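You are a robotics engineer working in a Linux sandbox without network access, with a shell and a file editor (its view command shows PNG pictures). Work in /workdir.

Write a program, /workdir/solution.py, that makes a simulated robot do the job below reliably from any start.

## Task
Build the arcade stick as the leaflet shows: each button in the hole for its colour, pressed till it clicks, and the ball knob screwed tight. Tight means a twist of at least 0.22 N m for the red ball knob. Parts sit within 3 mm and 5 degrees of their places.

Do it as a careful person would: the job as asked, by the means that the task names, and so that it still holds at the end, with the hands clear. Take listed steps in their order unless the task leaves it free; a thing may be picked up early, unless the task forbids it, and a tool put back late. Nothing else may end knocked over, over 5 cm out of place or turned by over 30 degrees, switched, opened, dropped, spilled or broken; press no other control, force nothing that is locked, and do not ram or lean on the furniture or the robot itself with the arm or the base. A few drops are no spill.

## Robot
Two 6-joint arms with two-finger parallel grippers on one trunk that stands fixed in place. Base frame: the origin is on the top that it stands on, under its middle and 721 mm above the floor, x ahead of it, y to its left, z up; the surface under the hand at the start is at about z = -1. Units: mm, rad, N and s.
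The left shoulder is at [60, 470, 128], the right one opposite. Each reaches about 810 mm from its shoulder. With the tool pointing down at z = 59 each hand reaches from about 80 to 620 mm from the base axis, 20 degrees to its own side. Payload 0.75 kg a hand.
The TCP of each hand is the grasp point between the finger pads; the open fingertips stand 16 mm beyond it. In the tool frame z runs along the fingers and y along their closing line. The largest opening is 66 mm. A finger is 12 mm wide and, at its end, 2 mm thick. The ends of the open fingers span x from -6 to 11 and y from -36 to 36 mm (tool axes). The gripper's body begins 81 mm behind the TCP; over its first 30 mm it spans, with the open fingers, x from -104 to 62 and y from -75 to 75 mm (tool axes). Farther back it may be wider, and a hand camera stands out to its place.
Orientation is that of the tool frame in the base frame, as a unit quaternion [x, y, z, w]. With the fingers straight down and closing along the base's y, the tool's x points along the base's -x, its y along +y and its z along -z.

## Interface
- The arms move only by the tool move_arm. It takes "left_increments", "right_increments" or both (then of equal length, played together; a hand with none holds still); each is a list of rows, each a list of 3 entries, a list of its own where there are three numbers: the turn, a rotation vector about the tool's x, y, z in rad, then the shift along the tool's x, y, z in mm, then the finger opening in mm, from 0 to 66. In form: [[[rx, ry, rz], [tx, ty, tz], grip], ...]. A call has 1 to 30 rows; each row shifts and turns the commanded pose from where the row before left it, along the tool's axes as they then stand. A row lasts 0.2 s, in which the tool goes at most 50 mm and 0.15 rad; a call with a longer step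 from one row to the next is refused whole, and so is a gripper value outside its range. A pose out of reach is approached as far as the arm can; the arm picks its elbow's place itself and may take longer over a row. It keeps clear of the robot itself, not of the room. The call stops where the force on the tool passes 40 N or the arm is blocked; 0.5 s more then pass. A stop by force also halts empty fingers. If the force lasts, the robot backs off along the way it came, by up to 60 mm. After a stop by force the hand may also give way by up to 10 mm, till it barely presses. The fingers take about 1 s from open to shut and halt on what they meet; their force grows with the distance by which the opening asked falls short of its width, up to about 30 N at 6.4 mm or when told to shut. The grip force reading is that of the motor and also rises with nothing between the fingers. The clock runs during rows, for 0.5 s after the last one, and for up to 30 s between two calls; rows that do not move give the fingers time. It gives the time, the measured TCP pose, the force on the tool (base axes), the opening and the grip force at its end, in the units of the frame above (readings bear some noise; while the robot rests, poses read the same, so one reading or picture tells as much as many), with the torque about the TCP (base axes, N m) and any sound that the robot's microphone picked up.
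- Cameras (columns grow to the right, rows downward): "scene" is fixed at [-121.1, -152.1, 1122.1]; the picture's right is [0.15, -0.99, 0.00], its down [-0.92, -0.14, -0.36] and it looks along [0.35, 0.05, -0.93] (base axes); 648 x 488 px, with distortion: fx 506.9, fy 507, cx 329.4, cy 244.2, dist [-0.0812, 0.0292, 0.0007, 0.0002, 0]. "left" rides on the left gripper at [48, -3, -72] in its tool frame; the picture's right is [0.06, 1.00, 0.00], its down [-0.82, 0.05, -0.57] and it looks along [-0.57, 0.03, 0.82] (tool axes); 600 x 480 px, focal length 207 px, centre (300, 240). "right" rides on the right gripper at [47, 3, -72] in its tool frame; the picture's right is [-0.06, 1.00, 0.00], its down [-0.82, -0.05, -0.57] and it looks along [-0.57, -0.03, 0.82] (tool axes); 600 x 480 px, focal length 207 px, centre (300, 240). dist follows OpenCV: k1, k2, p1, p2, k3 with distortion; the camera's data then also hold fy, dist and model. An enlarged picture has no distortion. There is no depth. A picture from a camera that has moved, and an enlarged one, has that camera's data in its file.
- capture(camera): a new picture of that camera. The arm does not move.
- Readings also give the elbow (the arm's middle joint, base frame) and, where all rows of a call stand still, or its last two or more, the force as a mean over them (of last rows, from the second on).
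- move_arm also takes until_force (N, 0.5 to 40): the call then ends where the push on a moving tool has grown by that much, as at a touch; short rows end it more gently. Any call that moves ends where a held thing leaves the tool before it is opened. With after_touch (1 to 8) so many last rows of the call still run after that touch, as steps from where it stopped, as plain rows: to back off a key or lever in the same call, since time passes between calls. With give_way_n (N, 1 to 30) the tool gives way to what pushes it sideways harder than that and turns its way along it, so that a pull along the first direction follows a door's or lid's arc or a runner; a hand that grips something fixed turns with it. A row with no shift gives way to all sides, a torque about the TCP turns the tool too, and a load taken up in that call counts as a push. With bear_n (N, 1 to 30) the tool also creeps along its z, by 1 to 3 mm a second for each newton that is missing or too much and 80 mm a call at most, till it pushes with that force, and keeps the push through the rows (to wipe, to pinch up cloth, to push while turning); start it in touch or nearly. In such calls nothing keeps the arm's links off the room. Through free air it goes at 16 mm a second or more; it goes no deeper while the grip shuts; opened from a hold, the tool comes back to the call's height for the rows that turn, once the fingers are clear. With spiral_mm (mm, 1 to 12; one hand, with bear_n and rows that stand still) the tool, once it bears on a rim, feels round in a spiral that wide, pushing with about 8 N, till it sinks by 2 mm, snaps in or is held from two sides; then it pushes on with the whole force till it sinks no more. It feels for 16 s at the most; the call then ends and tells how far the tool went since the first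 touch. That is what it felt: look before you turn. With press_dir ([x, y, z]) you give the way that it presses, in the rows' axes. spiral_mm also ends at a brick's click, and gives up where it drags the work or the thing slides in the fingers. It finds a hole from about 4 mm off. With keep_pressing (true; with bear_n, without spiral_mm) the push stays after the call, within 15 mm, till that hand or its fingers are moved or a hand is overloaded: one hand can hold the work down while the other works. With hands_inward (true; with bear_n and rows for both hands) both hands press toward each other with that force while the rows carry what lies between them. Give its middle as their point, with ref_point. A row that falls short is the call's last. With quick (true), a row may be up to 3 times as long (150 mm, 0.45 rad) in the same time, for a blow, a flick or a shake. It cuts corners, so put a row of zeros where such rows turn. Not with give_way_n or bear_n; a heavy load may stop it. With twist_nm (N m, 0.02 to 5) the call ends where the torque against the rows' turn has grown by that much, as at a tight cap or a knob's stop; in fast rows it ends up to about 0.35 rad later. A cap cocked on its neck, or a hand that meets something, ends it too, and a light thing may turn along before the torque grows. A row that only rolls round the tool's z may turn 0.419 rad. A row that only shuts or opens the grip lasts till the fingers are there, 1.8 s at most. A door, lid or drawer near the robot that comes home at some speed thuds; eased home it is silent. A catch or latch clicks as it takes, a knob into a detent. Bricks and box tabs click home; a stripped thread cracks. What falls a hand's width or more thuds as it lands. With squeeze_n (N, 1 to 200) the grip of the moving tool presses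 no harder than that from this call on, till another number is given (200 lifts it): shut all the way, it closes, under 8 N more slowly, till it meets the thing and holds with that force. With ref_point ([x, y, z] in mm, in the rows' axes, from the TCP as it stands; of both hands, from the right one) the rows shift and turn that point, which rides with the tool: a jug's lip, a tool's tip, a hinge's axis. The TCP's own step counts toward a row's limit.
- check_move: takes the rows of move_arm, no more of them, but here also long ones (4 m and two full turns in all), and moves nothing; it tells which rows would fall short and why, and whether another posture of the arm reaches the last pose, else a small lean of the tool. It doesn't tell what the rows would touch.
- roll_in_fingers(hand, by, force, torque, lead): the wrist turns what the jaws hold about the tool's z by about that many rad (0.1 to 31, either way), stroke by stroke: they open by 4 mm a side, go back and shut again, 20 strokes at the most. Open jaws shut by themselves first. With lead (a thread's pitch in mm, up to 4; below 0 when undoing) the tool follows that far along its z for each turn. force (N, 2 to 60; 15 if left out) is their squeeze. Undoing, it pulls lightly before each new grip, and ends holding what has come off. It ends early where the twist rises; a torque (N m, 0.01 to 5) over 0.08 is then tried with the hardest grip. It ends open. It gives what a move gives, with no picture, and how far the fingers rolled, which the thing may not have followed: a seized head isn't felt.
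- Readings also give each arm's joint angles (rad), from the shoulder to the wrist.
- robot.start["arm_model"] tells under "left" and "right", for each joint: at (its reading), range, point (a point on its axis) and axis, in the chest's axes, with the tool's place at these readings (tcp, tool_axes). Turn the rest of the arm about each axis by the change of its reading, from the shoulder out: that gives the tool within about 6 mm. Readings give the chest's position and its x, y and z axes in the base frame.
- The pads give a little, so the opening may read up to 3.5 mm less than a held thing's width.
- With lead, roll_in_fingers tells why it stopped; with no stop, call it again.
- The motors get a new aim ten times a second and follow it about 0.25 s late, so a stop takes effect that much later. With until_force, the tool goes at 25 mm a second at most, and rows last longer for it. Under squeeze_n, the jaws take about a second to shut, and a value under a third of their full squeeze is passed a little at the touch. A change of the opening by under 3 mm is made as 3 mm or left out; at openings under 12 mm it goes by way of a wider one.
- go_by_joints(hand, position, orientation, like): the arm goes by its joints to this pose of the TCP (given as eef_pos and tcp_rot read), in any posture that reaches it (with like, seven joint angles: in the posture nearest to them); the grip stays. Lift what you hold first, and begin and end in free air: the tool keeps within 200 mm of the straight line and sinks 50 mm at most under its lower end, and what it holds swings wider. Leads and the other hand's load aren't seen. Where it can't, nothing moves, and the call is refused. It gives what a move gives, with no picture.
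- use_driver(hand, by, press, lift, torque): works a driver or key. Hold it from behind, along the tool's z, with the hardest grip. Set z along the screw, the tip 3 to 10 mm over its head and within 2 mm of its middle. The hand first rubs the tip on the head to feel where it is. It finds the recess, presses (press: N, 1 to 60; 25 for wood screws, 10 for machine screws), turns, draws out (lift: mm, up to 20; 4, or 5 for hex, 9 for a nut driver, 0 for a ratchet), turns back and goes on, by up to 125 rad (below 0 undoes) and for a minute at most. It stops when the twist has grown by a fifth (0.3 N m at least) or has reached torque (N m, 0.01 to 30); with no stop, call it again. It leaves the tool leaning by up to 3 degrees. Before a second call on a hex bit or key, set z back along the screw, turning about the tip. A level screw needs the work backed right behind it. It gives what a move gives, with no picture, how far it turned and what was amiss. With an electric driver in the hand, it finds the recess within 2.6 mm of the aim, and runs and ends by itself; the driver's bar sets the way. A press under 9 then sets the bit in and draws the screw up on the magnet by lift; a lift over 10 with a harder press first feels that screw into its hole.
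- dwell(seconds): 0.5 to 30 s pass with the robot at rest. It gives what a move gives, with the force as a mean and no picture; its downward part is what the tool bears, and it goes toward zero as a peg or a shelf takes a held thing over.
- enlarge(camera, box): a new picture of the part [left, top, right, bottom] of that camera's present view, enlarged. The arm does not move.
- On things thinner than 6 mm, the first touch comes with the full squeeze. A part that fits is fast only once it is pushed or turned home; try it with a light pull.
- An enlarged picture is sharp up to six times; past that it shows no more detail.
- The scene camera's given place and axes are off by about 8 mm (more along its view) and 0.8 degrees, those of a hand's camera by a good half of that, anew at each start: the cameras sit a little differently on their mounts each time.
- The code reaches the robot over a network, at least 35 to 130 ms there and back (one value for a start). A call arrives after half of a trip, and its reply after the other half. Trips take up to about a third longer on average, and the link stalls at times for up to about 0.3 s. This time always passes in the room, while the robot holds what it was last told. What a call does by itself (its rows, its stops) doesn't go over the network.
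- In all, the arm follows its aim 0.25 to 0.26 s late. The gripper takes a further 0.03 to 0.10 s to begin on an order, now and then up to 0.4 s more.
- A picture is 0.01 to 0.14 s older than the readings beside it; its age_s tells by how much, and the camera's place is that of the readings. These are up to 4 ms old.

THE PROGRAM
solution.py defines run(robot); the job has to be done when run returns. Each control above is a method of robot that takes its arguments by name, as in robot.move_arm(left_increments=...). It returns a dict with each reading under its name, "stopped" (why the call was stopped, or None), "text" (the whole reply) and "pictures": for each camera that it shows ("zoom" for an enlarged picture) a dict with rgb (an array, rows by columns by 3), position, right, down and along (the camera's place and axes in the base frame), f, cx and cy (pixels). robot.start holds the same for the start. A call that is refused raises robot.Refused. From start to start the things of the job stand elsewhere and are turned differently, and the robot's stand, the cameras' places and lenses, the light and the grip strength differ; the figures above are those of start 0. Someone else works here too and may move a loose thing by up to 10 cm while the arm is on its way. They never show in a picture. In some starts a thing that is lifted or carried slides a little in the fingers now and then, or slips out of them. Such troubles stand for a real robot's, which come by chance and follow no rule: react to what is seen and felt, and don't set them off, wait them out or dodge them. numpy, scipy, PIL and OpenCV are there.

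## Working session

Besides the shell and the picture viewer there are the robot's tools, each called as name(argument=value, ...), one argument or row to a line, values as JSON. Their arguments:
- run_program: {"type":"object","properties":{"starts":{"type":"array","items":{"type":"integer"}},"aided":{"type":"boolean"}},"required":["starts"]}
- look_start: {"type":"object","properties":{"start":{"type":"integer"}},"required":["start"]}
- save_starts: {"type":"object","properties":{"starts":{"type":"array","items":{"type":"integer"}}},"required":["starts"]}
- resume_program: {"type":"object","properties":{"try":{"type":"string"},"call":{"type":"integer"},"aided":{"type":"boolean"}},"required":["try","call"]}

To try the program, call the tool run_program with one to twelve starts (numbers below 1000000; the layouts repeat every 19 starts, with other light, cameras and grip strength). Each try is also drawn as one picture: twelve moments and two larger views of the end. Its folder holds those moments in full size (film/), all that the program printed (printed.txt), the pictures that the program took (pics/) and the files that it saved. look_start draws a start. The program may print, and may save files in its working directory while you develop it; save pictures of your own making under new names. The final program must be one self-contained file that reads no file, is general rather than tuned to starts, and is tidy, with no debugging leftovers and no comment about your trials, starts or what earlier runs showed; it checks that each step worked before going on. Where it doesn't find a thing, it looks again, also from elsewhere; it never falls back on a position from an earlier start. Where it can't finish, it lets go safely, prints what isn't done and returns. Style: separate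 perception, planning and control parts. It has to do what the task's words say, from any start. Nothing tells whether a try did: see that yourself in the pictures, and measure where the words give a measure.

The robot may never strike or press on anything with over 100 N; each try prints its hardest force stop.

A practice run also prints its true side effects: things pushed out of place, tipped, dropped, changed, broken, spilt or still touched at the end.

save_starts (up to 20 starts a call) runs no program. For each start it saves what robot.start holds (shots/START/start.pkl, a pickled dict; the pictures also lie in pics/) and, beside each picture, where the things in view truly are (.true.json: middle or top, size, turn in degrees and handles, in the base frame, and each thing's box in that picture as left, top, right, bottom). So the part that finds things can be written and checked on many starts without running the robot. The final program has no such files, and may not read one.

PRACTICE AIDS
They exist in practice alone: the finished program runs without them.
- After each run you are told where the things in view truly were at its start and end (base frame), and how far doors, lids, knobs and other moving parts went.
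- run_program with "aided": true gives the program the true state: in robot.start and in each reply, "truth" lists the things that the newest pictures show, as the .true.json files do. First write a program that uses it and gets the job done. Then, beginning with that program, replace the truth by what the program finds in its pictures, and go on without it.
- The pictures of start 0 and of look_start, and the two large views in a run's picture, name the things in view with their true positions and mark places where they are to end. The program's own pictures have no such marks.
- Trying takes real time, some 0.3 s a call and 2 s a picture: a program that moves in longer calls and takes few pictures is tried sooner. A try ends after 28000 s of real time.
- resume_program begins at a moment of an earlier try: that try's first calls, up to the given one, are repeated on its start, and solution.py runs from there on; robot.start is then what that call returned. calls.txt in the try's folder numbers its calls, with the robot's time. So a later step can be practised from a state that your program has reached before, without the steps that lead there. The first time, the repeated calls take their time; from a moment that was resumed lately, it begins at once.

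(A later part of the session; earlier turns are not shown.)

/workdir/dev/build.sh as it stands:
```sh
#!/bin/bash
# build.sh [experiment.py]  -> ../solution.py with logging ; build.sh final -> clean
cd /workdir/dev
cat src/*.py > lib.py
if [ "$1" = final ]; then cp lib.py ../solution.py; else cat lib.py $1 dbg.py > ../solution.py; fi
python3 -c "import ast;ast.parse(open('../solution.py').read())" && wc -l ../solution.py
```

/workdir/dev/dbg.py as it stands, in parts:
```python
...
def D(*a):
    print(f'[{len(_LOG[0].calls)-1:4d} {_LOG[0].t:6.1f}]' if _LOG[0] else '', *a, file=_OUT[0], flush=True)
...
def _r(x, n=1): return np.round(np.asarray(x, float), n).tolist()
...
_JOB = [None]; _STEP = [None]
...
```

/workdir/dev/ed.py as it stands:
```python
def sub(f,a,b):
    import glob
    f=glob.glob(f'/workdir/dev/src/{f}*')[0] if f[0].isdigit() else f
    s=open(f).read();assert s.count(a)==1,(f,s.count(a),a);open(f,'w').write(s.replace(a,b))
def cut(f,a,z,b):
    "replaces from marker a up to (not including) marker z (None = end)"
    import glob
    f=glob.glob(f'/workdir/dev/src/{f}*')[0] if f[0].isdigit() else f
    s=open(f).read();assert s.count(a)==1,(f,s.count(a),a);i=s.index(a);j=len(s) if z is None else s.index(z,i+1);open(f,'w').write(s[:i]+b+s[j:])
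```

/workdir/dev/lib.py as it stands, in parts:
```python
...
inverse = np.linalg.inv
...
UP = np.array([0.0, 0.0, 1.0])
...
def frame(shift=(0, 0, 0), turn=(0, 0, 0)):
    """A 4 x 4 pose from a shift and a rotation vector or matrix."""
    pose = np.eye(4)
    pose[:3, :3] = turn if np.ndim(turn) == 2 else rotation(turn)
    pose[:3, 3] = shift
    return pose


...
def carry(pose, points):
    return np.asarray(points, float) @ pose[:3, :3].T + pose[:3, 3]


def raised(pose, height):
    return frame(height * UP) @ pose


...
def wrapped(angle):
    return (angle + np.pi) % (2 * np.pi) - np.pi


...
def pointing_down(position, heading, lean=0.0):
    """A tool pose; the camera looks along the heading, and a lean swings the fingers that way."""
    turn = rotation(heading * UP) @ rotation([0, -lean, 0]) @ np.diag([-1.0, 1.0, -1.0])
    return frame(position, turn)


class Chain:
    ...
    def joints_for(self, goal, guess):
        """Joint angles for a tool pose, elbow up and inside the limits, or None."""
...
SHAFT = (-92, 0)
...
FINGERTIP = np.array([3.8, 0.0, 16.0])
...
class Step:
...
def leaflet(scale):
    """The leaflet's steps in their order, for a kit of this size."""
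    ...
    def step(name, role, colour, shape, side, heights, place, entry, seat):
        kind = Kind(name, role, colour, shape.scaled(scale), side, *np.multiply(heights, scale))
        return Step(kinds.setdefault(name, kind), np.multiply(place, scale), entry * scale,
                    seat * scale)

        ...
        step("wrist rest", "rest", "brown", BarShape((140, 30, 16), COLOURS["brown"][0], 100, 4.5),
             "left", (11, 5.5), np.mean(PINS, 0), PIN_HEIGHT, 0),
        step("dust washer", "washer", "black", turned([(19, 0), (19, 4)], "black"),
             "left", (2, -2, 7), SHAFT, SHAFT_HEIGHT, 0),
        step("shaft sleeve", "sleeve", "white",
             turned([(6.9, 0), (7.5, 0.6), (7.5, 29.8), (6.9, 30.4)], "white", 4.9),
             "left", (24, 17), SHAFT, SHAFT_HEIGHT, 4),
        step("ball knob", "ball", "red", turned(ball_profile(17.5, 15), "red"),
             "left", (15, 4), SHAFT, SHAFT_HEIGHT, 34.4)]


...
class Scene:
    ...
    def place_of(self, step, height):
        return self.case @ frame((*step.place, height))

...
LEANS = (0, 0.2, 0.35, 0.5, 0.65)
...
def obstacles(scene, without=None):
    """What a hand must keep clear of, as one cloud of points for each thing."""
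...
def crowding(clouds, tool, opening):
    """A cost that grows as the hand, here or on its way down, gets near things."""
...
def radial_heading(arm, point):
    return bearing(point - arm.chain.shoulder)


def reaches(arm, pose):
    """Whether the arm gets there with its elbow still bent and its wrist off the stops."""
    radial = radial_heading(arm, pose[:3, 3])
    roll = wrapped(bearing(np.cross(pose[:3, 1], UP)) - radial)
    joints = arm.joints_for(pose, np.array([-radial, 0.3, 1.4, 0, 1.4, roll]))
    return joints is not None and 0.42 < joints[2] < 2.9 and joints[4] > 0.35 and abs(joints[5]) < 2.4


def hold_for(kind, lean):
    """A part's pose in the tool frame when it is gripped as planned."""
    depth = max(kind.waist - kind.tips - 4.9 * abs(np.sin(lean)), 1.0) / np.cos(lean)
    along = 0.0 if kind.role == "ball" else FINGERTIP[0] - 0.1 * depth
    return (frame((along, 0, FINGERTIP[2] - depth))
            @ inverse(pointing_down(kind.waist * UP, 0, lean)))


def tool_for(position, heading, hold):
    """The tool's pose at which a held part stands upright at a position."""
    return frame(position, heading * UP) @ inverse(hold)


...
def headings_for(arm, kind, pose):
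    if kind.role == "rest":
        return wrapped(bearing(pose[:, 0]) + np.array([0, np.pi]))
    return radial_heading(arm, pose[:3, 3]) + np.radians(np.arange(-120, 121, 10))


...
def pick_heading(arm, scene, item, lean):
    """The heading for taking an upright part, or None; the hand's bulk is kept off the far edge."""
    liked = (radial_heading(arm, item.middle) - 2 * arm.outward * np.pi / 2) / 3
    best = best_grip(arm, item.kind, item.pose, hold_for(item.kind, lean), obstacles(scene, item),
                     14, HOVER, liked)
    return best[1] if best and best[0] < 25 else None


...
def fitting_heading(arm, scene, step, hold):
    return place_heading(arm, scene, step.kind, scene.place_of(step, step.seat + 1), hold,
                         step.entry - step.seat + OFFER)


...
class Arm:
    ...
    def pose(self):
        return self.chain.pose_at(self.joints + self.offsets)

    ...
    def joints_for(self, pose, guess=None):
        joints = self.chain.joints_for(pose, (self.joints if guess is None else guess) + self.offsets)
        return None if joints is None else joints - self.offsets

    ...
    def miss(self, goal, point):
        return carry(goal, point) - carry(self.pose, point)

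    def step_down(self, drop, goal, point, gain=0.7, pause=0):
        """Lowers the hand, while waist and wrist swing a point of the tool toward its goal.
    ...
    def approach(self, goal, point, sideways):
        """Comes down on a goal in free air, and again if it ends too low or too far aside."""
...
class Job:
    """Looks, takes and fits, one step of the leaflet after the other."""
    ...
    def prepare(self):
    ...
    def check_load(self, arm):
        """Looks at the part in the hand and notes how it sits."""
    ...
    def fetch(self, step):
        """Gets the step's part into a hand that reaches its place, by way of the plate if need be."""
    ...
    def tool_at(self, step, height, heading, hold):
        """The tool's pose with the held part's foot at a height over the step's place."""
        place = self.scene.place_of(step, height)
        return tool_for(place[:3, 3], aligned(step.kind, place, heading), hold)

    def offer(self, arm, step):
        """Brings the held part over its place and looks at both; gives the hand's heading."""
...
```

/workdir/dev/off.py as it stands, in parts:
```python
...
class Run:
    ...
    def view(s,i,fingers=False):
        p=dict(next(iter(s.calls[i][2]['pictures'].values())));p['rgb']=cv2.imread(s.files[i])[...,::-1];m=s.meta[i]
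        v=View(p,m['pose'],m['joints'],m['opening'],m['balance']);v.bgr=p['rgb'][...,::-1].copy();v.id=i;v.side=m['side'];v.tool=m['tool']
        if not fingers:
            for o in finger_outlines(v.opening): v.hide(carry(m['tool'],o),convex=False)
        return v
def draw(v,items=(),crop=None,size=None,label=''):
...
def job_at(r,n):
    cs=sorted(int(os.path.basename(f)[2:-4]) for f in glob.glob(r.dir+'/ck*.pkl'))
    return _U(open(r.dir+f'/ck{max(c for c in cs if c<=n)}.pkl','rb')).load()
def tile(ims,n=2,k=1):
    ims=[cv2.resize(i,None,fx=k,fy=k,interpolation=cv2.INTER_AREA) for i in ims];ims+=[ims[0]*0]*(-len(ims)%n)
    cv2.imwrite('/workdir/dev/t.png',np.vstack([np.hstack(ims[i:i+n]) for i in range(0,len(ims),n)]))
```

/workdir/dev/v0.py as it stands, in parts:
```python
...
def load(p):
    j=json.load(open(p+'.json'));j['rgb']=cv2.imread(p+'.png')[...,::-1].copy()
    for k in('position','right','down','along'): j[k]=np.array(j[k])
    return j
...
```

run_program(
  starts=[2,4,6,9,10,11],
  aided=true,
)

```text
start 2: the program ran to its end; ended at 808 s after 685 calls; force stops 0; side effects: none; picture: runs/022_start2/film.png
truly, at the start (base frame, mm): arcade stick case middle [262.0, -1.0, 38.0], turned -53.0 degrees; wrist rest middle [289.0, 299.0, 9.0], turned -79.0 degrees; dust washer middle [228.0, 240.0, 10.0], turned -79.0 degrees; shaft sleeve middle [219.0, 290.0, 16.0], turned -79.0 degrees; small white button middle [141.0, 248.0, 18.0], turned -79.0 degrees; small black button middle [125.0, 337.0, 18.0], turned -79.0 degrees; small black button middle [149.0, 204.0, 18.0], turned -79.0 degrees; small white button middle [133.0, 292.0, 18.0], turned -79.0 degrees; large red button middle [309.0, -365.0, 18.0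], turned -80.0 degrees; large yellow button middle [214.0, -262.0, 18.0], turned -80.0 degrees; large blue button middle [371.0, -293.0, 18.0], turned -80.0 degrees; large green button middle [236.0, -378.0, 18.0], turned -80.0 degrees; large blue button middle [287.0, -249.0, 18.0], turned -80.0 degrees; large green button middle [360.0, -235.0, 18.0], turned -80.0 degrees; large red button middle [225.0, -320.0, 18.0], turned -80.0 degrees; large yellow button middle [298.0, -307.0, 18.0], turned -80.0 degrees
truly, at the end (base frame, mm): arcade stick case middle [262.0, 0.0, 38.0], turned -53.0 degrees; wrist rest middle [231.0, -76.0, 47.0], turned -53.0 degrees; dust washer middle [210.0, 69.0, 41.0], turned -54.0 degrees; shaft sleeve middle [210.0, 69.0, 57.0], turned -81.0 degrees; small white button middle [310.0, 51.0, 36.0], turned -57.0 degrees; small black button middle [356.0, -9.0, 36.0], turned -39.0 degrees; small black button middle [333.0, 21.0, 36.0], turned -65.0 degrees; small white button middle [378.0, -38.0, 36.0], turned 1.0 degrees; large red button middle [286.0, -59.0, 36.0], turned -62.0 degrees; large yellow button middle [295.0, -3.0, 36.0], turned -150.0 degrees; large blue button middle [229.0, -4.0, 36.0], turned -80.0 degrees; large green button middle [262.0, -28.0, 36.0], turned -133.0 degrees; large blue button middle [319.0, -34.0, 36.0], turned -65.0 degrees; large green button middle [338.0, -69.0, 36.0], turned -63.0 degrees; large red button middle [262.0, 21.0, 36.0], turned -134.0 degrees; large yellow button middle [305.0, -94.0, 36.0], turned -77.0 degrees
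The arcade stick is built.
calls 686 sim 807.9 real 1027 cpu 32

start 4: the program ran to its end; ended at 957 s after 752 calls; force stops 0; side effects: none; picture: runs/022_start4/film.png
truly, at the start (base frame, mm): arcade stick case middle [342.0, -26.0, 40.0], turned -76.0 degrees; wrist rest middle [393.0, 309.0, 8.0], turned -82.0 degrees; dust washer middle [321.0, 247.0, 9.0], turned -82.0 degrees; shaft sleeve middle [314.0, 304.0, 15.0], turned -82.0 degrees; small white button middle [224.0, 261.0, 17.0], turned -82.0 degrees; small black button middle [211.0, 362.0, 17.0], turned -82.0 degrees; small black button middle [230.0, 211.0, 17.0], turned -82.0 degrees; small white button middle [217.0, 311.0, 17.0], turned -82.0 degrees; large red button middle [380.0, -391.0, 16.0], turned -81.0 degrees; large yellow button middle [291.0, -282.0, 16.0], turned -81.0 degrees; large blue button middle [441.0, -320.0, 16.0], turned -81.0 degrees; large green button middle [310.0, -402.0, 16.0], turned -81.0 degrees; large blue button middle [361.0, -271.0, 16.0], turned -81.0 degrees; large green button middle [431.0, -259.0, 16.0], turned -81.0 degrees; large red button middle [300.0, -342.0, 16.0], turned -81.0 degrees; large yellow button middle [370.0, -331.0, 16.0], turned -81.0 degrees
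truly, at the end (base frame, mm): arcade stick case middle [342.0, -26.0, 40.0], turned -76.0 degrees; wrist rest middle [275.0, -91.0, 50.0], turned -76.0 degrees; dust washer middle [319.0, 68.0, 43.0], turned -30.0 degrees; shaft sleeve middle [319.0, 68.0, 61.0], turned -86.0 degrees; small white button middle [415.0, 4.0, 38.0], turned -53.0 degrees; small black button middle [434.0, -78.0, 38.0], turned -95.0 degrees; small black button middle [424.0, -37.0, 38.0], turned -81.0 degrees; small white button middle [444.0, -119.0, 38.0], turned -91.0 degrees; large red button middle [340.0, -98.0, 38.0], turned -82.0 degrees; large yellow button middle [374.0, -44.0, 38.0], turned -67.0 degrees; large blue button middle [307.0, -15.0, 38.0], turned -72.0 degrees; large green button middle [329.0, -55.0, 38.0], turned -169.0 degrees; large blue button middle [385.0, -87.0, 38.0], turned -84.0 degrees; large green button middle [389.0, -132.0, 38.0], turned -85.0 degrees; large red button middle [352.0, -4.0, 38.0], turned -71.0 degrees; large yellow button middle [344.0, -143.0, 38.0], turned -85.0 degrees
large blue button: it is not where it was seen
The arcade stick is built.
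calls 753 sim 956.9 real 1184 cpu 38

start 6: the program ran to its end; ended at 861 s after 817 calls; force stops 0; side effects: stick ball is still touched; picture: runs/022_start6/film.png
truly, at the start (base frame, mm): arcade stick case middle [261.0, 31.0, 36.0], turned -114.0 degrees; wrist rest middle [396.0, 338.0, 6.0], turned -98.0 degrees; dust washer middle [318.0, 301.0, 7.0], turned -98.0 degrees; shaft sleeve middle [326.0, 353.0, 13.0], turned -98.0 degrees; small white button middle [237.0, 338.0, 15.0], turned -98.0 degrees; small black button middle [250.0, 429.0, 15.0], turned -98.0 degrees; small black button middle [230.0, 293.0, 15.0], turned -98.0 degrees; small white button middle [244.0, 384.0, 15.0], turned -98.0 degrees; large red button middle [172.0, -293.0, 15.0], turned -100.0 degrees; large yellow button middle [121.0, -166.0, 15.0], turned -100.0 degrees; large blue button middle [254.0, -249.0, 15.0], turned -100.0 degrees; large green button middle [100.0, -280.0, 15.0], turned -100.0 degrees; large blue button middle [193.0, -179.0, 15.0], turned -100.0 degrees; large green button middle [265.0, -192.0, 15.0], turned -100.0 degrees; large red button middle [111.0, -223.0, 15.0], turned -100.0 degrees; large yellow button middle [183.0, -236.0, 15.0], turned -100.0 degrees
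truly, at the end (base frame, mm): arcade stick case middle [261.0, 31.0, 36.0], turned -114.0 degrees; wrist rest middle [177.0, 21.0, 45.0], turned -113.0 degrees; dust washer middle [296.0, 112.0, 39.0], turned -70.0 degrees; shaft sleeve middle [297.0, 111.0, 55.0], turned -90.0 degrees; small white button middle [331.0, 13.0, 34.0], turned -90.0 degrees; small black button middle [300.0, -57.0, 34.0], turned -95.0 degrees; small black button middle [316.0, -22.0, 34.0], turned -102.0 degrees; small white button middle [285.0, -92.0, 34.0], turned -77.0 degrees; large red button middle [220.0, -20.0, 34.0], turned -149.0 degrees; large yellow button middle [275.0, 0.0, 34.0], turned -104.0 degrees; large blue button middle [242.0, 58.0, 34.0], turned -168.0 degrees; large green button middle [236.0, 17.0, 34.0], turned -110.0 degrees; large blue button middle [259.0, -37.0, 34.0], turned -121.0 degrees; large green button middle [238.0, -71.0, 34.0], turned -118.0 degrees; large red button middle [281.0, 42.0, 34.0], turned -123.0 degrees; large yellow button middle [199.0, -54.0, 34.0], turned -162.0 degrees
ball knob: it is not in its place
ball knob: it does not go in
ball knob: it does not go in
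ball knob: it is not in the fingers
ball knob: it does not go in
ball knob: it is not in the fingers
ball knob: it does not go in
ball knob: it is not in the fingers
Stopped: gave up on the ball knob.
putting back: it is not in the fingers
Not done: ball knob
calls 818 sim 861.4 real 1075 cpu 46

start 9: the program ran to its end; ended at 897 s after 723 calls; force stops 0; side effects: none; picture: runs/022_start9/film.png
truly, at the start (base frame, mm): arcade stick case middle [293.0, 20.0, 41.0], turned -94.0 degrees; wrist rest middle [377.0, 325.0, 12.0], turned -84.0 degrees; dust washer middle [309.0, 269.0, 12.0], turned -84.0 degrees; shaft sleeve middle [304.0, 323.0, 18.0], turned -84.0 degrees; small white button middle [219.0, 285.0, 20.0], turned -84.0 degrees; small black button middle [210.0, 378.0, 20.0], turned -84.0 degrees; small black button middle [224.0, 239.0, 20.0], turned -84.0 degrees; small white button middle [215.0, 332.0, 20.0], turned -84.0 degrees; large red button middle [310.0, -342.0, 20.0], turned -87.0 degrees; large yellow button middle [222.0, -219.0, 20.0], turned -87.0 degrees; large blue button middle [386.0, -273.0, 20.0], turned -87.0 degrees; large green button middle [230.0, -347.0, 20.0], turned -87.0 degrees; large blue button middle [302.0, -214.0, 20.0], turned -87.0 degrees; large green button middle [382.0, -209.0, 20.0], turned -87.0 degrees; large red button middle [226.0, -283.0, 20.0], turned -87.0 degrees; large yellow button middle [306.0, -278.0, 20.0], turned -87.0 degrees
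truly, at the end (base frame, mm): arcade stick case middle [293.0, 20.0, 41.0], turned -94.0 degrees; wrist rest middle [216.0, -18.0, 50.0], turned -94.0 degrees; dust washer middle [298.0, 110.0, 45.0], turned -42.0 degrees; shaft sleeve middle [298.0, 110.0, 61.0], turned -90.0 degrees; small white button middle [366.0, 27.0, 40.0], turned -64.0 degrees; small black button middle [361.0, -50.0, 40.0], turned -50.0 degrees; small black button middle [363.0, -11.0, 40.0], turned -140.0 degrees; small white button middle [358.0, -89.0, 40.0], turned -112.0 degrees; large red button middle [271.0, -43.0, 40.0], turned -109.0 degrees; large yellow button middle [317.0, -5.0, 40.0], turned -83.0 degrees; large blue button middle [265.0, 40.0, 40.0], turned -120.0 degrees; large green button middle [274.0, -2.0, 40.0], turned -97.0 degrees; large blue button middle [314.0, -45.0, 40.0], turned -84.0 degrees; large green button middle [306.0, -86.0, 40.0], turned -108.0 degrees; large red button middle [308.0, 37.0, 40.0], turned -92.0 degrees; large yellow button middle [263.0, -83.0, 40.0], turned -111.0 degrees
The arcade stick is built.
calls 724 sim 896.6 real 1116 cpu 34

start 10: the program ran to its end; ended at 838 s after 700 calls; force stops 0; side effects: none; picture: runs/022_start10/film.png
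truly, at the start (base frame, mm): arcade stick case middle [338.0, 29.0, 42.0], turned -57.0 degrees; wrist rest middle [384.0, 337.0, 11.0], turned -81.0 degrees; dust washer middle [318.0, 275.0, 12.0], turned -81.0 degrees; shaft sleeve middle [309.0, 330.0, 19.0], turned -81.0 degrees; small white button middle [225.0, 286.0, 20.0], turned -81.0 degrees; small black button middle [210.0, 381.0, 20.0], turned -81.0 degrees; small black button middle [233.0, 239.0, 20.0], turned -81.0 degrees; small white button middle [217.0, 334.0, 20.0], turned -81.0 degrees; large red button middle [384.0, -336.0, 20.0], turned -81.0 degrees; large yellow button middle [295.0, -221.0, 20.0], turned -81.0 degrees; large blue button middle [442.0, -262.0, 20.0], turned -81.0 degrees; large green button middle [315.0, -347.0, 20.0], turned -81.0 degrees; large blue button middle [363.0, -210.0, 20.0], turned -81.0 degrees; large green button middle [432.0, -198.0, 20.0], turned -81.0 degrees; large red button middle [305.0, -284.0, 20.0], turned -81.0 degrees; large yellow button middle [374.0, -273.0, 20.0], turned -81.0 degrees
truly, at the end (base frame, mm): arcade stick case middle [338.0, 29.0, 42.0], turned -57.0 degrees; wrist rest middle [299.0, -49.0, 51.0], turned -57.0 degrees; dust washer middle [289.0, 107.0, 45.0], turned -31.0 degrees; shaft sleeve middle [288.0, 106.0, 62.0], turned -71.0 degrees; small white button middle [394.0, 79.0, 40.0], turned -52.0 degrees; small black button middle [437.0, 12.0, 40.0], turned -29.0 degrees; small black button middle [416.0, 46.0, 40.0], turned -69.0 degrees; small white button middle [459.0, -22.0, 40.0], turned -79.0 degrees; large red button middle [359.0, -36.0, 40.0], turned -77.0 degrees; large yellow button middle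 [373.0, 23.0, 40.0], turned -160.0 degrees; large blue button middle [303.0, 28.0, 40.0], turned -84.0 degrees; large green button middle [336.0, 0.0, 41.0], turned -147.0 degrees; large blue button middle [396.0, -12.0, 40.0], turned -68.0 degrees; large green button middle [413.0, -51.0, 40.0], turned -77.0 degrees; large red button middle [340.0, 52.0, 40.0], turned -116.0 degrees; large yellow button middle [376.0, -74.0, 40.0], turned -82.0 degrees
The arcade stick is built.
calls 701 sim 837.8 real 1033 cpu 34

start 11: the program ran to its end; ended at 488 s after 362 calls; force stops 0; side effects: none; picture: runs/022_start11/film.png
truly, at the start (base frame, mm): arcade stick case middle [224.0, 53.0, 41.0], turned -89.0 degrees; wrist rest middle [395.0, 308.0, 11.0], turned -110.0 degrees; dust washer middle [309.0, 287.0, 12.0], turned -110.0 degrees; shaft sleeve middle [327.0, 338.0, 18.0], turned -110.0 degrees; small white button middle [235.0, 341.0, 19.0], turned -110.0 degrees; small black button middle [267.0, 429.0, 19.0], turned -110.0 degrees; small black button middle [219.0, 297.0, 19.0], turned -110.0 degrees; small white button middle [251.0, 385.0, 19.0], turned -110.0 degrees; large red button middle [133.0, -290.0, 19.0], turned -103.0 degrees; large yellow button middle [91.0, -156.0, 19.0], turned -103.0 degrees; large blue button middle [215.0, -248.0, 19.0], turned -103.0 degrees; large green button middle [64.0, -274.0, 19.0], turned -103.0 degrees; large blue button middle [160.0, -173.0, 19.0], turned -103.0 degrees; large green button middle [229.0, -189.0, 19.0], turned -103.0 degrees; large red button middle [77.0, -215.0, 19.0], turned -103.0 degrees; large yellow button middle [146.0, -231.0, 19.0], turned -103.0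 degrees
truly, at the end (base frame, mm): arcade stick case middle [224.0, 53.0, 41.0], turned -89.0 degrees; wrist rest middle [395.0, 308.0, 11.0], turned -110.0 degrees; dust washer middle [309.0, 287.0, 12.0], turned -110.0 degrees; shaft sleeve middle [327.0, 338.0, 18.0], turned -110.0 degrees; small white button middle [296.0, 67.0, 39.0], turned -102.0 degrees; small black button middle [298.0, -11.0, 39.0], turned -102.0 degrees; small black button middle [297.0, 28.0, 39.0], turned -94.0 degrees; small white button middle [299.0, -51.0, 39.0], turned 169.0 degrees; large red button middle [133.0, -290.0, 19.0], turned -103.0 degrees; large yellow button middle [250.0, 30.0, 39.0], turned -68.0 degrees; large blue button middle [194.0, 70.0, 39.0], turned -143.0 degrees; large green button middle [64.0, -274.0, 19.0], turned -103.0 degrees; large blue button middle [251.0, -11.0, 39.0], turned -97.0 degrees; large green button middle [246.0, -52.0, 39.0], turned -116.0 degrees; large red button middle [237.0, 71.0, 39.0], turned -88.0 degrees; large yellow button middle [146.0, -231.0, 19.0], turned -103.0 degrees
large green button: it is out of reach
large green button: it is out of reach
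large green button: it is out of reach
large green button: it is out of reach
large green button: it is out of reach
large green button: it is out of reach
large green button: it is out of reach
large green button: it is out of reach
Stopped: gave up on the large green button.
Not done: large green button, large red button, large yellow button, wrist rest, dust washer, shaft sleeve, ball knob
calls 363 sim 487.7 real 532 cpu 67
```

```bash
cd /workdir/dev && n=$(./lg 022_start6 0 9999 'STEP 15' | cut -d' ' -f1); W=110 ./lg 022_start6 $n $((n+40)) | grep -v "case.*None" | head -48; cat > tr.py <<'E'
from off import *
r=Run(sys.argv[1]+'*');last=None
for i,c in enumerate(r.calls):
    if int(sys.argv[3])<=i<=int(sys.argv[4]):
        T=c[2].get('truth') or [];T=T['things'] if isinstance(T,dict) else T
        x=[(t['centre'],t['yaw'],t['tilt']) for t in T if sys.argv[2] in t['name']]
        if x and x!=last: print(i,str(x).replace('.0',''),end='; ');last=x
E
python3 tr.py 022_start6 ball $n $((n+45))
```

```text
462 fitted 462 1.0 [0.4,-0.3,-0.3,0,0,-0]
462 === STEP 15 ball knob ck 462
462 take left [333.8,401.6,-2.6] heading -64.0 lean 0.0
464 move l [333,401,49] err [-0.7,-0.2,-0] F [0,-1,2]  
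465 loose 465 1.0 d [0.4,0.7,3.7] over board 2.3
466 down 5.6 err [0.1,-0.6,22.6] F [-0,0,2]  
467 down 5.7 err [-0.1,-0.3,17.2] F [1,-1,4]  
468 down 5.7 err [0.2,0.7,11.7] F [0,-1,3]  
469 down 5.8 err [0.5,0.6,6] F [0,1,2]  
470 down 6.0 err [-0.3,0.5,-0.8] F [0,1,3]  
471 open 0.0 31.3 12.2  
472 move l [335,401,54] err [1.2,-0.9,0.7] F [1,-1,-4]  
473 held 473 1.0 waist [0.2,0.2,2.4] tilt [-0,-0.1] open 30.4
474 move l [295,109,117] err [-1,0.3,-0.4] F [-3,5,-1] foot [-1,0.3,62.8] 
475 held 475 1.0 waist [0.2,0.2,2.4] tilt [-0,-0.1] open 30.4
476 case 476 (182,179,[-0.3,0.5,0.3,1.1,0.8,0.6])
477 down 5.6 err [-1.8,0.9,10.7] F [-1,-1,2] foot [-1.8,0.9,56.4] 
478 down 5.4 err [-0.2,0.3,5.1] F [1,-0,2] foot [-0.2,0.3,50.8] 
479 down 5.1 err [-0.5,0.7,0.9] F [-0,0,2] foot [-0.5,0.7,46.6] 
480 move l [297,109,113] err [0.3,0.7,-1.7] F [0,-1,-3] foot [0.2,0.8,59] 
481 down 6.7 err [-0.1,1.5,9.2] F [1,0,1] foot [-0.1,1.5,54.9] 
482 down 4.6 err [0.3,1.2,4.1] F [0,-1,2] foot [0.3,1.2,49.8] 
483 down 4.1 err [0.5,-0.1,-0.5] F [-0,0,2] foot [0.5,-0.1,45.3] 
484 down 7.0 err [-0.5,-1.6,2.9] F [0,-1,8] foot [-0.5,-1.6,41.1] 
485 down 2.9 err [-2,-2.1,0.8] F [-1,-1,6] foot [-2,-2.1,39] 
486 relax F [1.6,-1.8,0.1] tip [-4.5,0.6,39.7] 
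487 open 40.6 40.3 0.1 tip [-4.1,0.2,38.9] 
488 move l [294,106,123] err [-0.5,0.4,-1.1] F [0,-0,-4] tip [-4.6,0.6,69.8] 
489 move l [297,110,121] err [0.6,0.8,-1.5] F [-0,-0,2] tip [-1.5,4,67.4] 
490 case 490 (208,191,[0.3,0,-0,0.8,0.4,0.7])
491 fitted 491 0.0 [-0.2,0.1,-0.2,-0,-0,-0]
492 move l [285,43,293] err [-0.6,-0.1,-0.3] F [-4,9,-5]  
493 case 493 (484,454,[-0.1,-0.1,-1,0.3,0.2,-2.7])
494 move l [296,109,120] err [0.7,0.3,-1.6] F [0,-1,2] tip [-1.4,3.5,67.3] 
495 case 495 (199,182,[-0.9,1.6,0.8,1.4,0.6,6.6])
496 fitted 496 0.0 [0.1,-0.1,0.4,0,0,-0]
497 move l [284,43,291] err [-1.7,-0.7,-1.6] F [-4,7,-4]  
498 case 498 (483,454,[0,0.3,-0.8,0.2,0.6,2.4])
498 SETBACK it is not in its place
500 open 47.6 47.1 0.0  
501 open 54.1 54.2 0.1  
502 move l [290,19,180] err [0.5,0,-3.1] F [-1,2,1]  
```

```bash
cd /workdir/dev && python3 - <<'E'
from off import *
r=Run('022_start6');print([ (t['name']) for t in r.calls[475][2].get('truth',[])][-3:], len(r.calls[475][2].get('truth',[])))
for i in range(462,520):
    for t in r.calls[i][2].get('truth',[]) or []:
        if 'ball' in t['name']: print(i,t['centre'],t['tilt'])
ims=[]
for i in (465,473,475,491):
    v=r.view(i);n=[n for n in r.notes if isinstance(n[1],int) and n[1]==i][-1];p=n[2][0][1]
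    ims.append(draw(v,[(leaflet(n[3])[-1].kind.shape,p)],(carry(p,10*UP),32),330))
tile(ims,4)
E
for s in 2 4 9 10; do n=$(./lg 022_start$s 0 9999 'STEP 15' | cut -d' ' -f1); W=110 ./lg 022_start$s $n $((n+33)) 'loose|held|foot|fitted|relax' | awk '{a[NR]=$0} /relax/&&!k{k=NR} END{for(i=1;i<=NR;i++) if(a[i]~/loose|held|fitted/ || (i>=k-3&&i<k)) print a[i]}' | tail -n +2; echo; done
```

```text
['large green button', 'large red button', 'large yellow button'] 16
538 loose 538 1.0 d [1.2,1.6,1.3] over board 0.6
546 held 546 1.0 waist [0.4,0.1,4.1] tilt [-0,-0.1] open 30.7
548 held 548 0.91 waist [0.2,-0,4.5] tilt [-0,-0.1] open 30.7
551 down 5.8 err [-1.1,1.4,4.1] F [0,-1,2] foot [-1.1,1.4,48.8] 
552 down 4.1 err [-0.4,0.2,0.8] F [1,-1,2] foot [-0.4,0.2,45.5] 
553 down 8.3 err [-0.2,0.3,0.3] F [-0,-1,3] foot [-0.2,0.3,37.5] 
559 fitted 559 1.0 [0.4,0.1,5.1,-0,0,0]

573 loose 573 1.0 d [-0.8,0.4,1.9] over board 0.4
581 held 581 1.0 waist [0.2,-0,3.1] tilt [0.2,-0.1] open 33.8
583 held 583 1.0 waist [0.2,0,3.2] tilt [0.2,-0.1] open 33.8
594 down 4.7 err [0.5,0.6,0.2] F [1,-1,3] foot [0.5,0.6,50.2] 
595 down 7.7 err [0.1,-0.3,1.3] F [3,0,8] foot [0.1,-0.3,43.8] 
596 down 1.3 err [0.1,-0.3,-2.8] F [2,-2,7] foot [0.1,-0.3,39.7] 
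602 fitted 602 0.95 [0.3,0.1,7.6,-0,0,0]

580 loose 580 1.0 d [0.3,1.1,1] over board 1.0
588 held 588 1.0 waist [0.9,0,3.8] tilt [-0.2,-0.1] open 31.6
590 held 590 0.94 waist [0.9,0.1,3.9] tilt [-0.2,-0.1] open 31.6
593 down 6.7 err [-0.4,-1.2,7] F [1,-2,3] foot [-0.4,-1.2,53.5] 
594 down 7.0 err [-0.6,0.1,-1.2] F [1,1,1] foot [-0.6,0.1,45.2] 
595 down 6.3 err [0,0.2,0.8] F [1,-0,2] foot [0,0.2,39.7] 
601 fitted 601 1.0 [0.1,0.1,5.1,-0,0,0]

560 loose 560 1.0 d [0.2,0.2,2.2] over board 0.8
568 held 568 1.0 waist [1,0.1,4.4] tilt [-0.1,0.3] open 32.5
570 held 570 0.87 waist [1,0,4.7] tilt [-0.1,0.3] open 32.5
577 down 4.6 err [-0.1,0.2,3.7] F [-0,-1,2] foot [-0.1,0.2,51.2] 
578 down 3.7 err [-0.3,0.7,-0.3] F [0,-1,3] foot [-0.3,0.7,47.2] 
579 down 7.2 err [-0.1,-0,-0.3] F [-1,-1,4] foot [-0.1,-0,39.7] 
585 fitted 585 1.0 [0.3,-0.1,5.3,0,0,0]
```

View /workdir/dev/t.png

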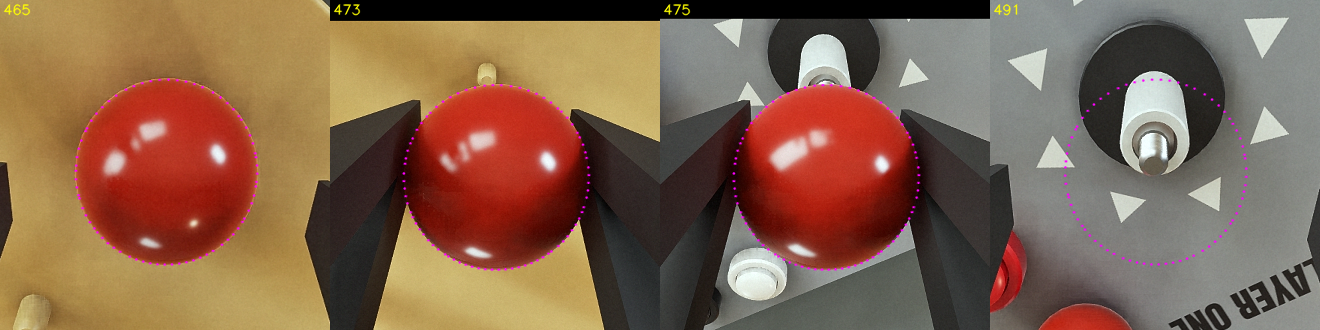

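```bash
cd /workdir/dev && python3 - <<'E'
from ed import *
sub('10','"left", (15, 4), SHAFT','"left", (15, 8.5), SHAFT')
sub('30','''    along = 0.0 if kind.role == "ball" else FINGERTIP[0] - 0.1 * depth
    return (frame((along, 0, FINGERTIP[2] - depth))
            @ inverse(pointing_down(kind.waist * UP, 0, lean)))''','''    return (frame(FINGERTIP - depth * np.array([0.1, 0, 1]))
            @ inverse(pointing_down(kind.waist * UP, 0, lean)))''')
E
cat > e3.py <<'E'
def run(robot):
    job=Job(robot);job.prepare();step=job.steps[-1];_JOB[0]=job;_STEP[0]=step
    def tl(): return [(t['yaw'],t['tilt']) for c in _LOG[0].calls[-2:] for t in c[2].get('truth') or [] if 'ball' in t['name']][-1:]
    arm=job.fetch(step);D('EXP picked',tl())
    for n in [(0,0),(0,0)]+[(a*r,b*r) for r in (.7,1.4,2.1) for a,b in ((1,0),(-1,0),(0,1),(0,-1))]:
        h=job.offer(arm,step);t0=tl();f=arm.load.foot
        true=job.tool_at(step,step.entry,h,arm.load.hold);e=frame((*n,0))@true
        arm.approach(raised(e,2),f,0.6);a=-arm.miss(true,f)
        arm.step_down(a[2]+4.5,e,f,gain=0.5);b=-arm.miss(true,f);F=arm.force
        job.check_load(arm)
        D('EXP',n,t0,_r(a),_r(b),_r(F,0),tl(),_r(carry(arm.load.hold,15*UP)),_r(carry(arm.pose,arm.load.foot)-job.scene.place_of(step,step.entry)[:3,3]))
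E
./build.sh e3.py
```

```text
1907 ../solution.py
```

run_program(
  starts=[6,4],
  aided=true,
)

```text
start 6: the program ran to its end; ended at 202 s after 218 calls; force stops 0; side effects: stick ball is still touched; picture: runs/023_start6/film.png
truly, at the start (base frame, mm): arcade stick case middle [261.0, 31.0, 36.0], turned -114.0 degrees; wrist rest middle [396.0, 338.0, 6.0], turned -98.0 degrees; dust washer middle [318.0, 301.0, 7.0], turned -98.0 degrees; shaft sleeve middle [326.0, 353.0, 13.0], turned -98.0 degrees; small white button middle [237.0, 338.0, 15.0], turned -98.0 degrees; small black button middle [250.0, 429.0, 15.0], turned -98.0 degrees; small black button middle [230.0, 293.0, 15.0], turned -98.0 degrees; small white button middle [244.0, 384.0, 15.0], turned -98.0 degrees; large red button middle [172.0, -293.0, 15.0], turned -100.0 degrees; large yellow button middle [121.0, -166.0, 15.0], turned -100.0 degrees; large blue button middle [254.0, -249.0, 15.0], turned -100.0 degrees; large green button middle [100.0, -280.0, 15.0], turned -100.0 degrees; large blue button middle [193.0, -179.0, 15.0], turned -100.0 degrees; large green button middle [265.0, -192.0, 15.0], turned -100.0 degrees; large red button middle [111.0, -223.0, 15.0], turned -100.0 degrees; large yellow button middle [183.0, -236.0, 15.0], turned -100.0 degrees
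truly, at the end (base frame, mm): arcade stick case middle [260.0, 38.0, 36.0], turned -112.0 degrees; wrist rest middle [396.0, 338.0, 6.0], turned -98.0 degrees; dust washer middle [318.0, 301.0, 7.0], turned -98.0 degrees; small white button middle [236.0, 338.0, 15.0], turned -98.0 degrees; small black button middle [249.0, 429.0, 15.0], turned -98.0 degrees; small black button middle [230.0, 293.0, 15.0], turned -98.0 degrees; small white button middle [243.0, 384.0, 15.0], turned -98.0 degrees; large red button middle [172.0, -293.0, 15.0], turned -100.0 degrees; large yellow button middle [121.0, -166.0, 15.0], turned -100.0 degrees; large blue button middle [254.0, -249.0, 15.0], turned -100.0 degrees; large green button middle [100.0, -280.0, 15.0], turned -100.0 degrees; large blue button middle [193.0, -179.0, 15.0], turned -100.0 degrees; large green button middle [265.0, -192.0, 15.0], turned -100.0 degrees; large red button middle [111.0, -223.0, 15.0], turned -100.0 degrees; large yellow button middle [183.0, -236.0, 15.0], turned -100.0 degrees; red ball knob middle [294.0, 116.0, 95.0], turned -134.0 degrees
calls 219 sim 202.2 real 265 cpu 14

start 4: the program ran to its end; ended at 111 s after 93 calls; force stops 0; side effects: none; picture: runs/023_start4/film.png
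truly, at the start (base frame, mm): arcade stick case middle [342.0, -26.0, 40.0], turned -76.0 degrees; wrist rest middle [393.0, 309.0, 8.0], turned -82.0 degrees; dust washer middle [321.0, 247.0, 9.0], turned -82.0 degrees; shaft sleeve middle [314.0, 304.0, 15.0], turned -82.0 degrees; small white button middle [224.0, 261.0, 17.0], turned -82.0 degrees; small black button middle [211.0, 362.0, 17.0], turned -82.0 degrees; small black button middle [230.0, 211.0, 17.0], turned -82.0 degrees; small white button middle [217.0, 311.0, 17.0], turned -82.0 degrees; large red button middle [380.0, -391.0, 16.0], turned -81.0 degrees; large yellow button middle [291.0, -282.0, 16.0], turned -81.0 degrees; large blue button middle [441.0, -320.0, 16.0], turned -81.0 degrees; large green button middle [310.0, -402.0, 16.0], turned -81.0 degrees; large blue button middle [361.0, -271.0, 16.0], turned -81.0 degrees; large green button middle [431.0, -259.0, 16.0], turned -81.0 degrees; large red button middle [300.0, -342.0, 16.0], turned -81.0 degrees; large yellow button middle [370.0, -331.0, 16.0], turned -81.0 degrees
truly, at the end (base frame, mm): arcade stick case middle [341.0, -25.0, 40.0], turned -76.0 degrees; wrist rest middle [392.0, 310.0, 8.0], turned -82.0 degrees; dust washer middle [321.0, 247.0, 9.0], turned -82.0 degrees; shaft sleeve middle [313.0, 304.0, 15.0], turned -82.0 degrees; large red button middle [380.0, -391.0, 16.0], turned -81.0 degrees; large yellow button middle [291.0, -282.0, 16.0], turned -81.0 degrees; large blue button middle [441.0, -320.0, 16.0], turned -81.0 degrees; large green button middle [310.0, -402.0, 16.0], turned -81.0 degrees; large blue button middle [361.0, -271.0, 16.0], turned -81.0 degrees; large green button middle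 [431.0, -259.0, 16.0], turned -81.0 degrees; large red button middle [300.0, -342.0, 16.0], turned -81.0 degrees; large yellow button middle [370.0, -331.0, 16.0], turned -81.0 degrees; red ball knob middle [317.0, 69.0, 102.0], turned -73.0 degrees; button board middle [384.0, -329.0, -5.0], turned -81.0 degrees; lever parts board middle [293.0, 296.0, 4.0], turned -82.0 degrees
1, in run
    h=job.offer(arm,step);t0=tl();f=arm.load.foot
  File "solution.py", line 1635, in offer
    self.travel(arm, self.tool_at(step, step.entry + OFFER, heading, arm.load.hold))
    ~~~~~~~~~~~^^^^^^^^^^^^^^^^^^^^^^^^^^^^^^^^^^^^^^^^^^^^^^^^^^^^^^^^^^^^^^^^^^^^^
  File "solution.py", line 1476, in travel
    arm.move(*route(arm, self.scene, goal, self.carried(arm)), pause=2, grip=grip)
    ~~~~~~~~^^^^^^^^^^^^^^^^^^^^^^^^^^^^^^^^^^^^^^^^^^^^^^^^^^^^^^^^^^^^^^^^^^^^^^
  File "solution.py", line 1846, in w
    r = f(*a, **k)
  File "solution.py", line 1254, in move
    raise Setback(f"the {self.side} arm was stopped on its way")
<run_path>.Setback: the left arm was stopped on its way

calls 94 sim 111.0 real 128 cpu 10
```

```bash
cd /workdir/dev; for s in 6 4; do W=150 ./lg 023_start$s 0 9999 'EXP|SETB|Error'; done
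```

```text
59 EXP picked []
67 EXP (0,0) [] [0.3,0.1,1.8] [0.3,-0,-3.1] [0,-1,8] [] [3.9,0.1,7.9] [0.3,-0.1,-3.2]
75 EXP (0,0) [] [-0.4,-0.1,2] [0.3,0.5,-2.8] [1,0,4] [] [3.6,0.1,9.1] [0.4,0.3,-3.1]
87 EXP (0.7,0.0) [] [1.1,0.2,2.4] [2.4,-1.9,0.6] [2,-3,14] [] [3.1,0.1,15.9] [2.2,-1.6,1.4]
99 EXP (-0.7,0.0) [] [-0.5,0.4,2.1] [0.4,-1.8,1] [2,-2,14] [] [3.3,0.1,14.8] [0.3,-1.8,1.4]
107 EXP (0,0.7) [] [0,0.6,2.5] [1.1,-2.3,0.2] [2,-4,17] [] [3.4,0.1,13.8] [1.1,-2.2,0.9]
125 EXP (0,-0.7) [] [0,-1,1.8] [1.1,-2.5,1] [0,-3,12] [] [3.4,0.1,13.7] [1.1,-2.5,1]
133 EXP (1.4,0.0) [] [1.7,0.4,1.8] [2.8,-1.6,1.1] [2,-2,12] [] [3.5,0,13.4] [2.7,-1.6,1.4]
151 EXP (-1.4,0.0) [] [-1.7,1.2,2.2] [0.1,-1.5,1.2] [2,-1,16] [] [3.8,0,12.4] [-0.1,-1.3,2]
158 EXP (0,1.4) [] [-0,1.9,1.2] [1.6,-0.2,-0] [2,-3,15] [] [4,0,11.1] [1.4,-0,1.2]
166 EXP (0,-1.4) [] [0.2,-1.8,1.6] [1.4,-3.8,-0.5] [3,-4,14] [] [4,-0,10] [1.3,-3.8,0.3]
185 EXP (2.1,0.0) [] [2.5,0,2] [3.5,-1.2,-0.6] [2,-3,15] [] [4,0,9.2] [3.5,-1.2,-0.1]
197 EXP (-2.1,0.0) [] [-2.2,0.4,2.7] [-1.8,-0.5,-0.6] [1,-1,14] [] [4.2,-0,8] [-1.9,-0.5,0.5]
205 EXP (0,2.1) [] [0.5,2.1,2.2] [0.8,1.2,0.5] [1,-1,14] [] [4.2,0,6.8] [0.8,1.2,0.9]
218 EXP (0,-2.1) [] [-0,-1.6,2.2] [0.9,-3.1,-0.7] [1,-1,11] [] [4,-0,6.2] [1,-3.3,-0.2]
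61 EXP picked []
69 EXP (0,0) [] [-0,-0.2,1.8] [0.1,0.1,-3.1] [2,-3,13] [] [2.9,0.1,8.9] [0.2,0.1,-3.3]
77 EXP (0,0) [] [0,0.1,1.3] [-0.1,0.2,-3.3] [0,-2,8] [] [1.3,0.1,15.4] [-0.1,0.1,-3.4]
83 EXP (0.7,0.0) [] [0.3,0,2.5] [0.3,-0.4,-2.7] [0,-1,4] [] [-0.6,0,23.4] [0.3,-0.4,-2.8]
91 EXP (-0.7,0.0) [] [-1.1,0.4,1.5] [0.3,-0.5,-1.9] [3,-1,10] [] [-0.7,0.1,25] [0.3,-0.5,-3.5]
93 SETBACK the left arm was stopped on its way
```

```bash
cd /workdir/dev; W=100 ./lg 023_start4 62 93 | sed 's/err \[[^]]*\]//' ; python3 - <<'E'
from off import *
r=Run('023_start4')
for i in range(60,94):
    T=r.calls[i][2].get('truth')
    if T: print(i,len(T),[(t['centre'],t['yaw'],t['tilt']) for t in T if 'ball' in t['name']],end=';')
r=Run('022_start4')
print([ (n[1],round(n[2][0][1][2,3]-n[4][2,3]-34.4*n[3],1)) for n in r.notes if n[0]=='fitted' and 'ball' in n[2][0][0]])
E
```

```text
62 move l [324,67,131]  F [-4,7,-2] foot [0.8,0.6,65.9] 
63 held 63 0.95 waist [3,0.1,7.9] tilt [-0.1,0.2] open 34.8
64 case 64 (396,364,[0.2,0.2,0.4,0.1,0.2,1])
65 down 5.3  F [1,-1,2] foot [-0.8,0.9,61.3] 
66 down 5.9  F [1,-0,2] foot [-0.5,0.2,56.2] 
67 down 6.7  F [0,-2,2] foot [-0,-0.2,49.3] 
68 down 6.3  F [2,-3,13] foot [0.1,0.1,44.4] 
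69 held 69 0.96 waist [2.9,0.1,8.1] tilt [-0.1,0.2] open 34.8
69 EXP (0,0) [] [-0,-0.2,1.8] [0.1,0.1,-3.1] [2,-3,13] [] [2.9,0.1,8.9] [0.2,0.1,-3.3]
70 move l [322,66,131]  F [0,-1,-3] foot [-0.7,-0.3,65.5] 
71 held 71 0.98 waist [1.3,0.1,14.5] tilt [-0.1,0.2] open 34.5
72 case 72 (397,367,[-0.8,-0.7,0.1,0.1,-0.3,5.5])
73 down 4.8  F [1,-0,0] foot [0.8,-1,56.1] 
74 down 6.7  F [1,-0,3] foot [-0,0.2,50.6] 
75 down 1.2  F [0,-2,2] foot [0,0.1,48.7] 
76 down 5.8  F [0,-2,8] foot [-0.1,0.2,44.1] 
77 held 77 1.0 waist [1.3,0.1,14.6] tilt [-0.1,0.2] open 34.5
77 EXP (0,0) [] [0,0.1,1.3] [-0.1,0.2,-3.3] [0,-2,8] [] [1.3,0.1,15.4] [-0.1,0.1,-3.4]
78 move l [319,69,132]  F [1,-1,-4] foot [-1.7,1.4,59.6] 
79 held 79 1.0 waist [-0.6,0,22.5] tilt [-0.1,0.2] open 32.8
80 case 80 (412,383,[-0.5,-0.3,-0.1,0.7,0.7,-0.5])
81 down 2.3  F [2,-5,2] foot [0.3,0,50] 
82 down 7.0  F [0,-1,4] foot [0.3,-0.4,44.8] 
83 held 83 1.0 waist [-0.6,0,22.5] tilt [-0.1,0.2] open 32.5
83 EXP (0.7,0.0) [] [0.3,0,2.5] [0.3,-0.4,-2.7] [0,-1,4] [] [-0.6,0,23.4] [0.3,-0.4,-2.8]
84 move l [319,71,141]  F [2,-3,-3] foot [-0.7,1.6,61.1] 
85 held 85 1.0 waist [-0.7,0.1,22.6] tilt [-0.1,0.2] open 32.5
86 case 86 (411,377,[-0.2,-0.2,-0.1,-0.4,1.1,0.7])
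87 down 5.8  F [1,-2,3] foot [-0.4,1,56.2] 
88 down 6.7  F [0,-2,2] foot [-0.7,0.6,50.9] 
89 down 1.4  F [1,-1,2] foot [-1.1,0.4,49] 
90 down 6.0  F [3,-1,10] foot [0.3,-0.5,45.6] 
91 held 91 0.98 waist [-0.7,0.1,24.2] tilt [-0.1,0.2] open 30.8
91 EXP (-0.7,0.0) [] [-1.1,0.4,1.5] [0.3,-0.5,-1.9] [3,-1,10] [] [-0.7,0.1,25] [0.3,-0.5,-3.5]
92 STOPPED stopped in row 3 (left hand): the held thing left the tool; the commanded pose is now the
93 SETBACK the left arm was stopped on its way
93 Traceback (most recent call last):
0   File "solution.py",line 1904,in run
0     else: _run(r)
0           ~~~~^^^
0   File "solution.py",line 1811,in run
0     h=job.offer(arm,step);t0=tl();f=arm.load.foot
0   File "solution.py",line 1635,in offer
0     self.travel(arm,self.tool_at(step,step.entry + OFFER,heading,arm.load.hold))
0     ~~~~~~~~~~~^^^^^^^^^^^^^^^^^^^^^^^^^^^^^^^^^^^^^^^^^^^^^^^^^^^^^^^^^^^^^^^^^^^^^
0   File "solution.py",line 1476,in travel
0     arm.move(*route(arm,self.scene,goal,self.carried(arm)),pause=2,grip=grip)
0     ~~~~~~~~^^^^^^^^^^^^^^^^^^^^^^^^^^^^^^^^^^^^^^^^^^^^^^^^^^^^^^^^^^^^^^^^^^^^^^
0   File "solution.py",line 1846,in w
0     r = f(*a,**k)
0   File "solution.py",line 1254,in move
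0     raise Setback(f"the {self.side} arm was stopped on its way")
0 <run_path>.Setback: the left arm was stopped on its way
0 
60 16 [];61 16 [];62 16 [];63 16 [];64 16 [];65 16 [];66 16 [];67 16 [];68 16 [];69 16 [];70 16 [];71 16 [];72 16 [];73 16 [];74 16 [];75 16 [];76 16 [];77 16 [];78 16 [];79 16 [];80 16 [];81 16 [];82 16 [];83 16 [];84 16 [];85 16 [];86 16 [];87 16 [];88 16 [];89 16 [];90 16 [];91 16 [];92 16 [];93 16 [];[(602, np.float64(7.6)), (616, np.float64(7.0)), (627, np.float64(6.5)), (639, np.float64(5.8)), (650, np.float64(4.9)), (662, np.float64(4.3)), (673, np.float64(3.5)), (685, np.float64(3.2)), (695, np.float64(2.4)), (709, np.float64(1.5)), (723, np.float64(0.7)), (737, np.float64(0.3)), (749, np.float64(0.1))]
```

```bash
cd /workdir/dev
cat > q9.py <<'E'
from off import *
r=Run('022_start11');job=job_at(r,999);sc=job.scene;arm=job.arms['right']
print(arm.chain.limits.T)
for it in sc.loose:
  if 'green' in it.kind.name:
    print(it.pose[:3,3])
    for lean in (0,.35):
      hold=hold_for(it.kind,lean);o=[]
      for h in headings_for(arm,it.kind,it.pose)[::3]:
        t=tool_for(it.pose[:3,3],h,hold);rad=radial_heading(arm,t[:3,3]);q=arm.joints_for(t,np.array([-rad,.3,1.4,0,1.4,wrapped(h-rad)]))
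        o.append((int(np.degrees(h)),int(reaches(arm,t)),int(reaches(arm,raised(t,32))),round(crowding(obstacles(sc,it),t,46))))
      print(lean,str(o).replace(' ',''),q)
    st=job.steps[len(job.done)];print([fitting_heading(arm,sc,st,hold_for(it.kind,l)) for l in LEANS],[pick_heading(arm,sc,it,l) for l in LEANS])
E
python3 q9.py;  W=200 ./lg 022_start11 300 345 'STEP|parts|SETB|take|loose'| tail -6
```

```text
[[-3.05 -1.82  0.03 -3.05 -1.83 -3.05]
 [ 3.05  1.22  3.11  3.05  2.2   3.05]]
[  65.32 -271.22    2.8 ]
0 [(-31,0,0,1),(-1,0,0,0),(28,0,0,1),(58,0,0,0),(88,0,0,0),(118,0,0,0),(148,0,0,1),(178,0,0,0),(208,0,0,1)] None
0.35 [(-31,0,0,1),(-1,0,0,0),(28,0,0,1),(58,0,0,7),(88,0,0,3),(118,0,0,9),(148,0,0,1),(178,0,0,0),(208,0,0,1)] None
[np.float64(0.9296832852448933), np.float64(1.4532820608431922), np.float64(1.4532820608431922), np.float64(1.2787491356437592), np.float64(1.1042162104443263)] [None, None, None, None, None]
329 parts 329 []
329 SETBACK it is out of reach
335 parts 335 []
335 SETBACK it is out of reach
341 parts 341 []
341 SETBACK it is out of reach
```

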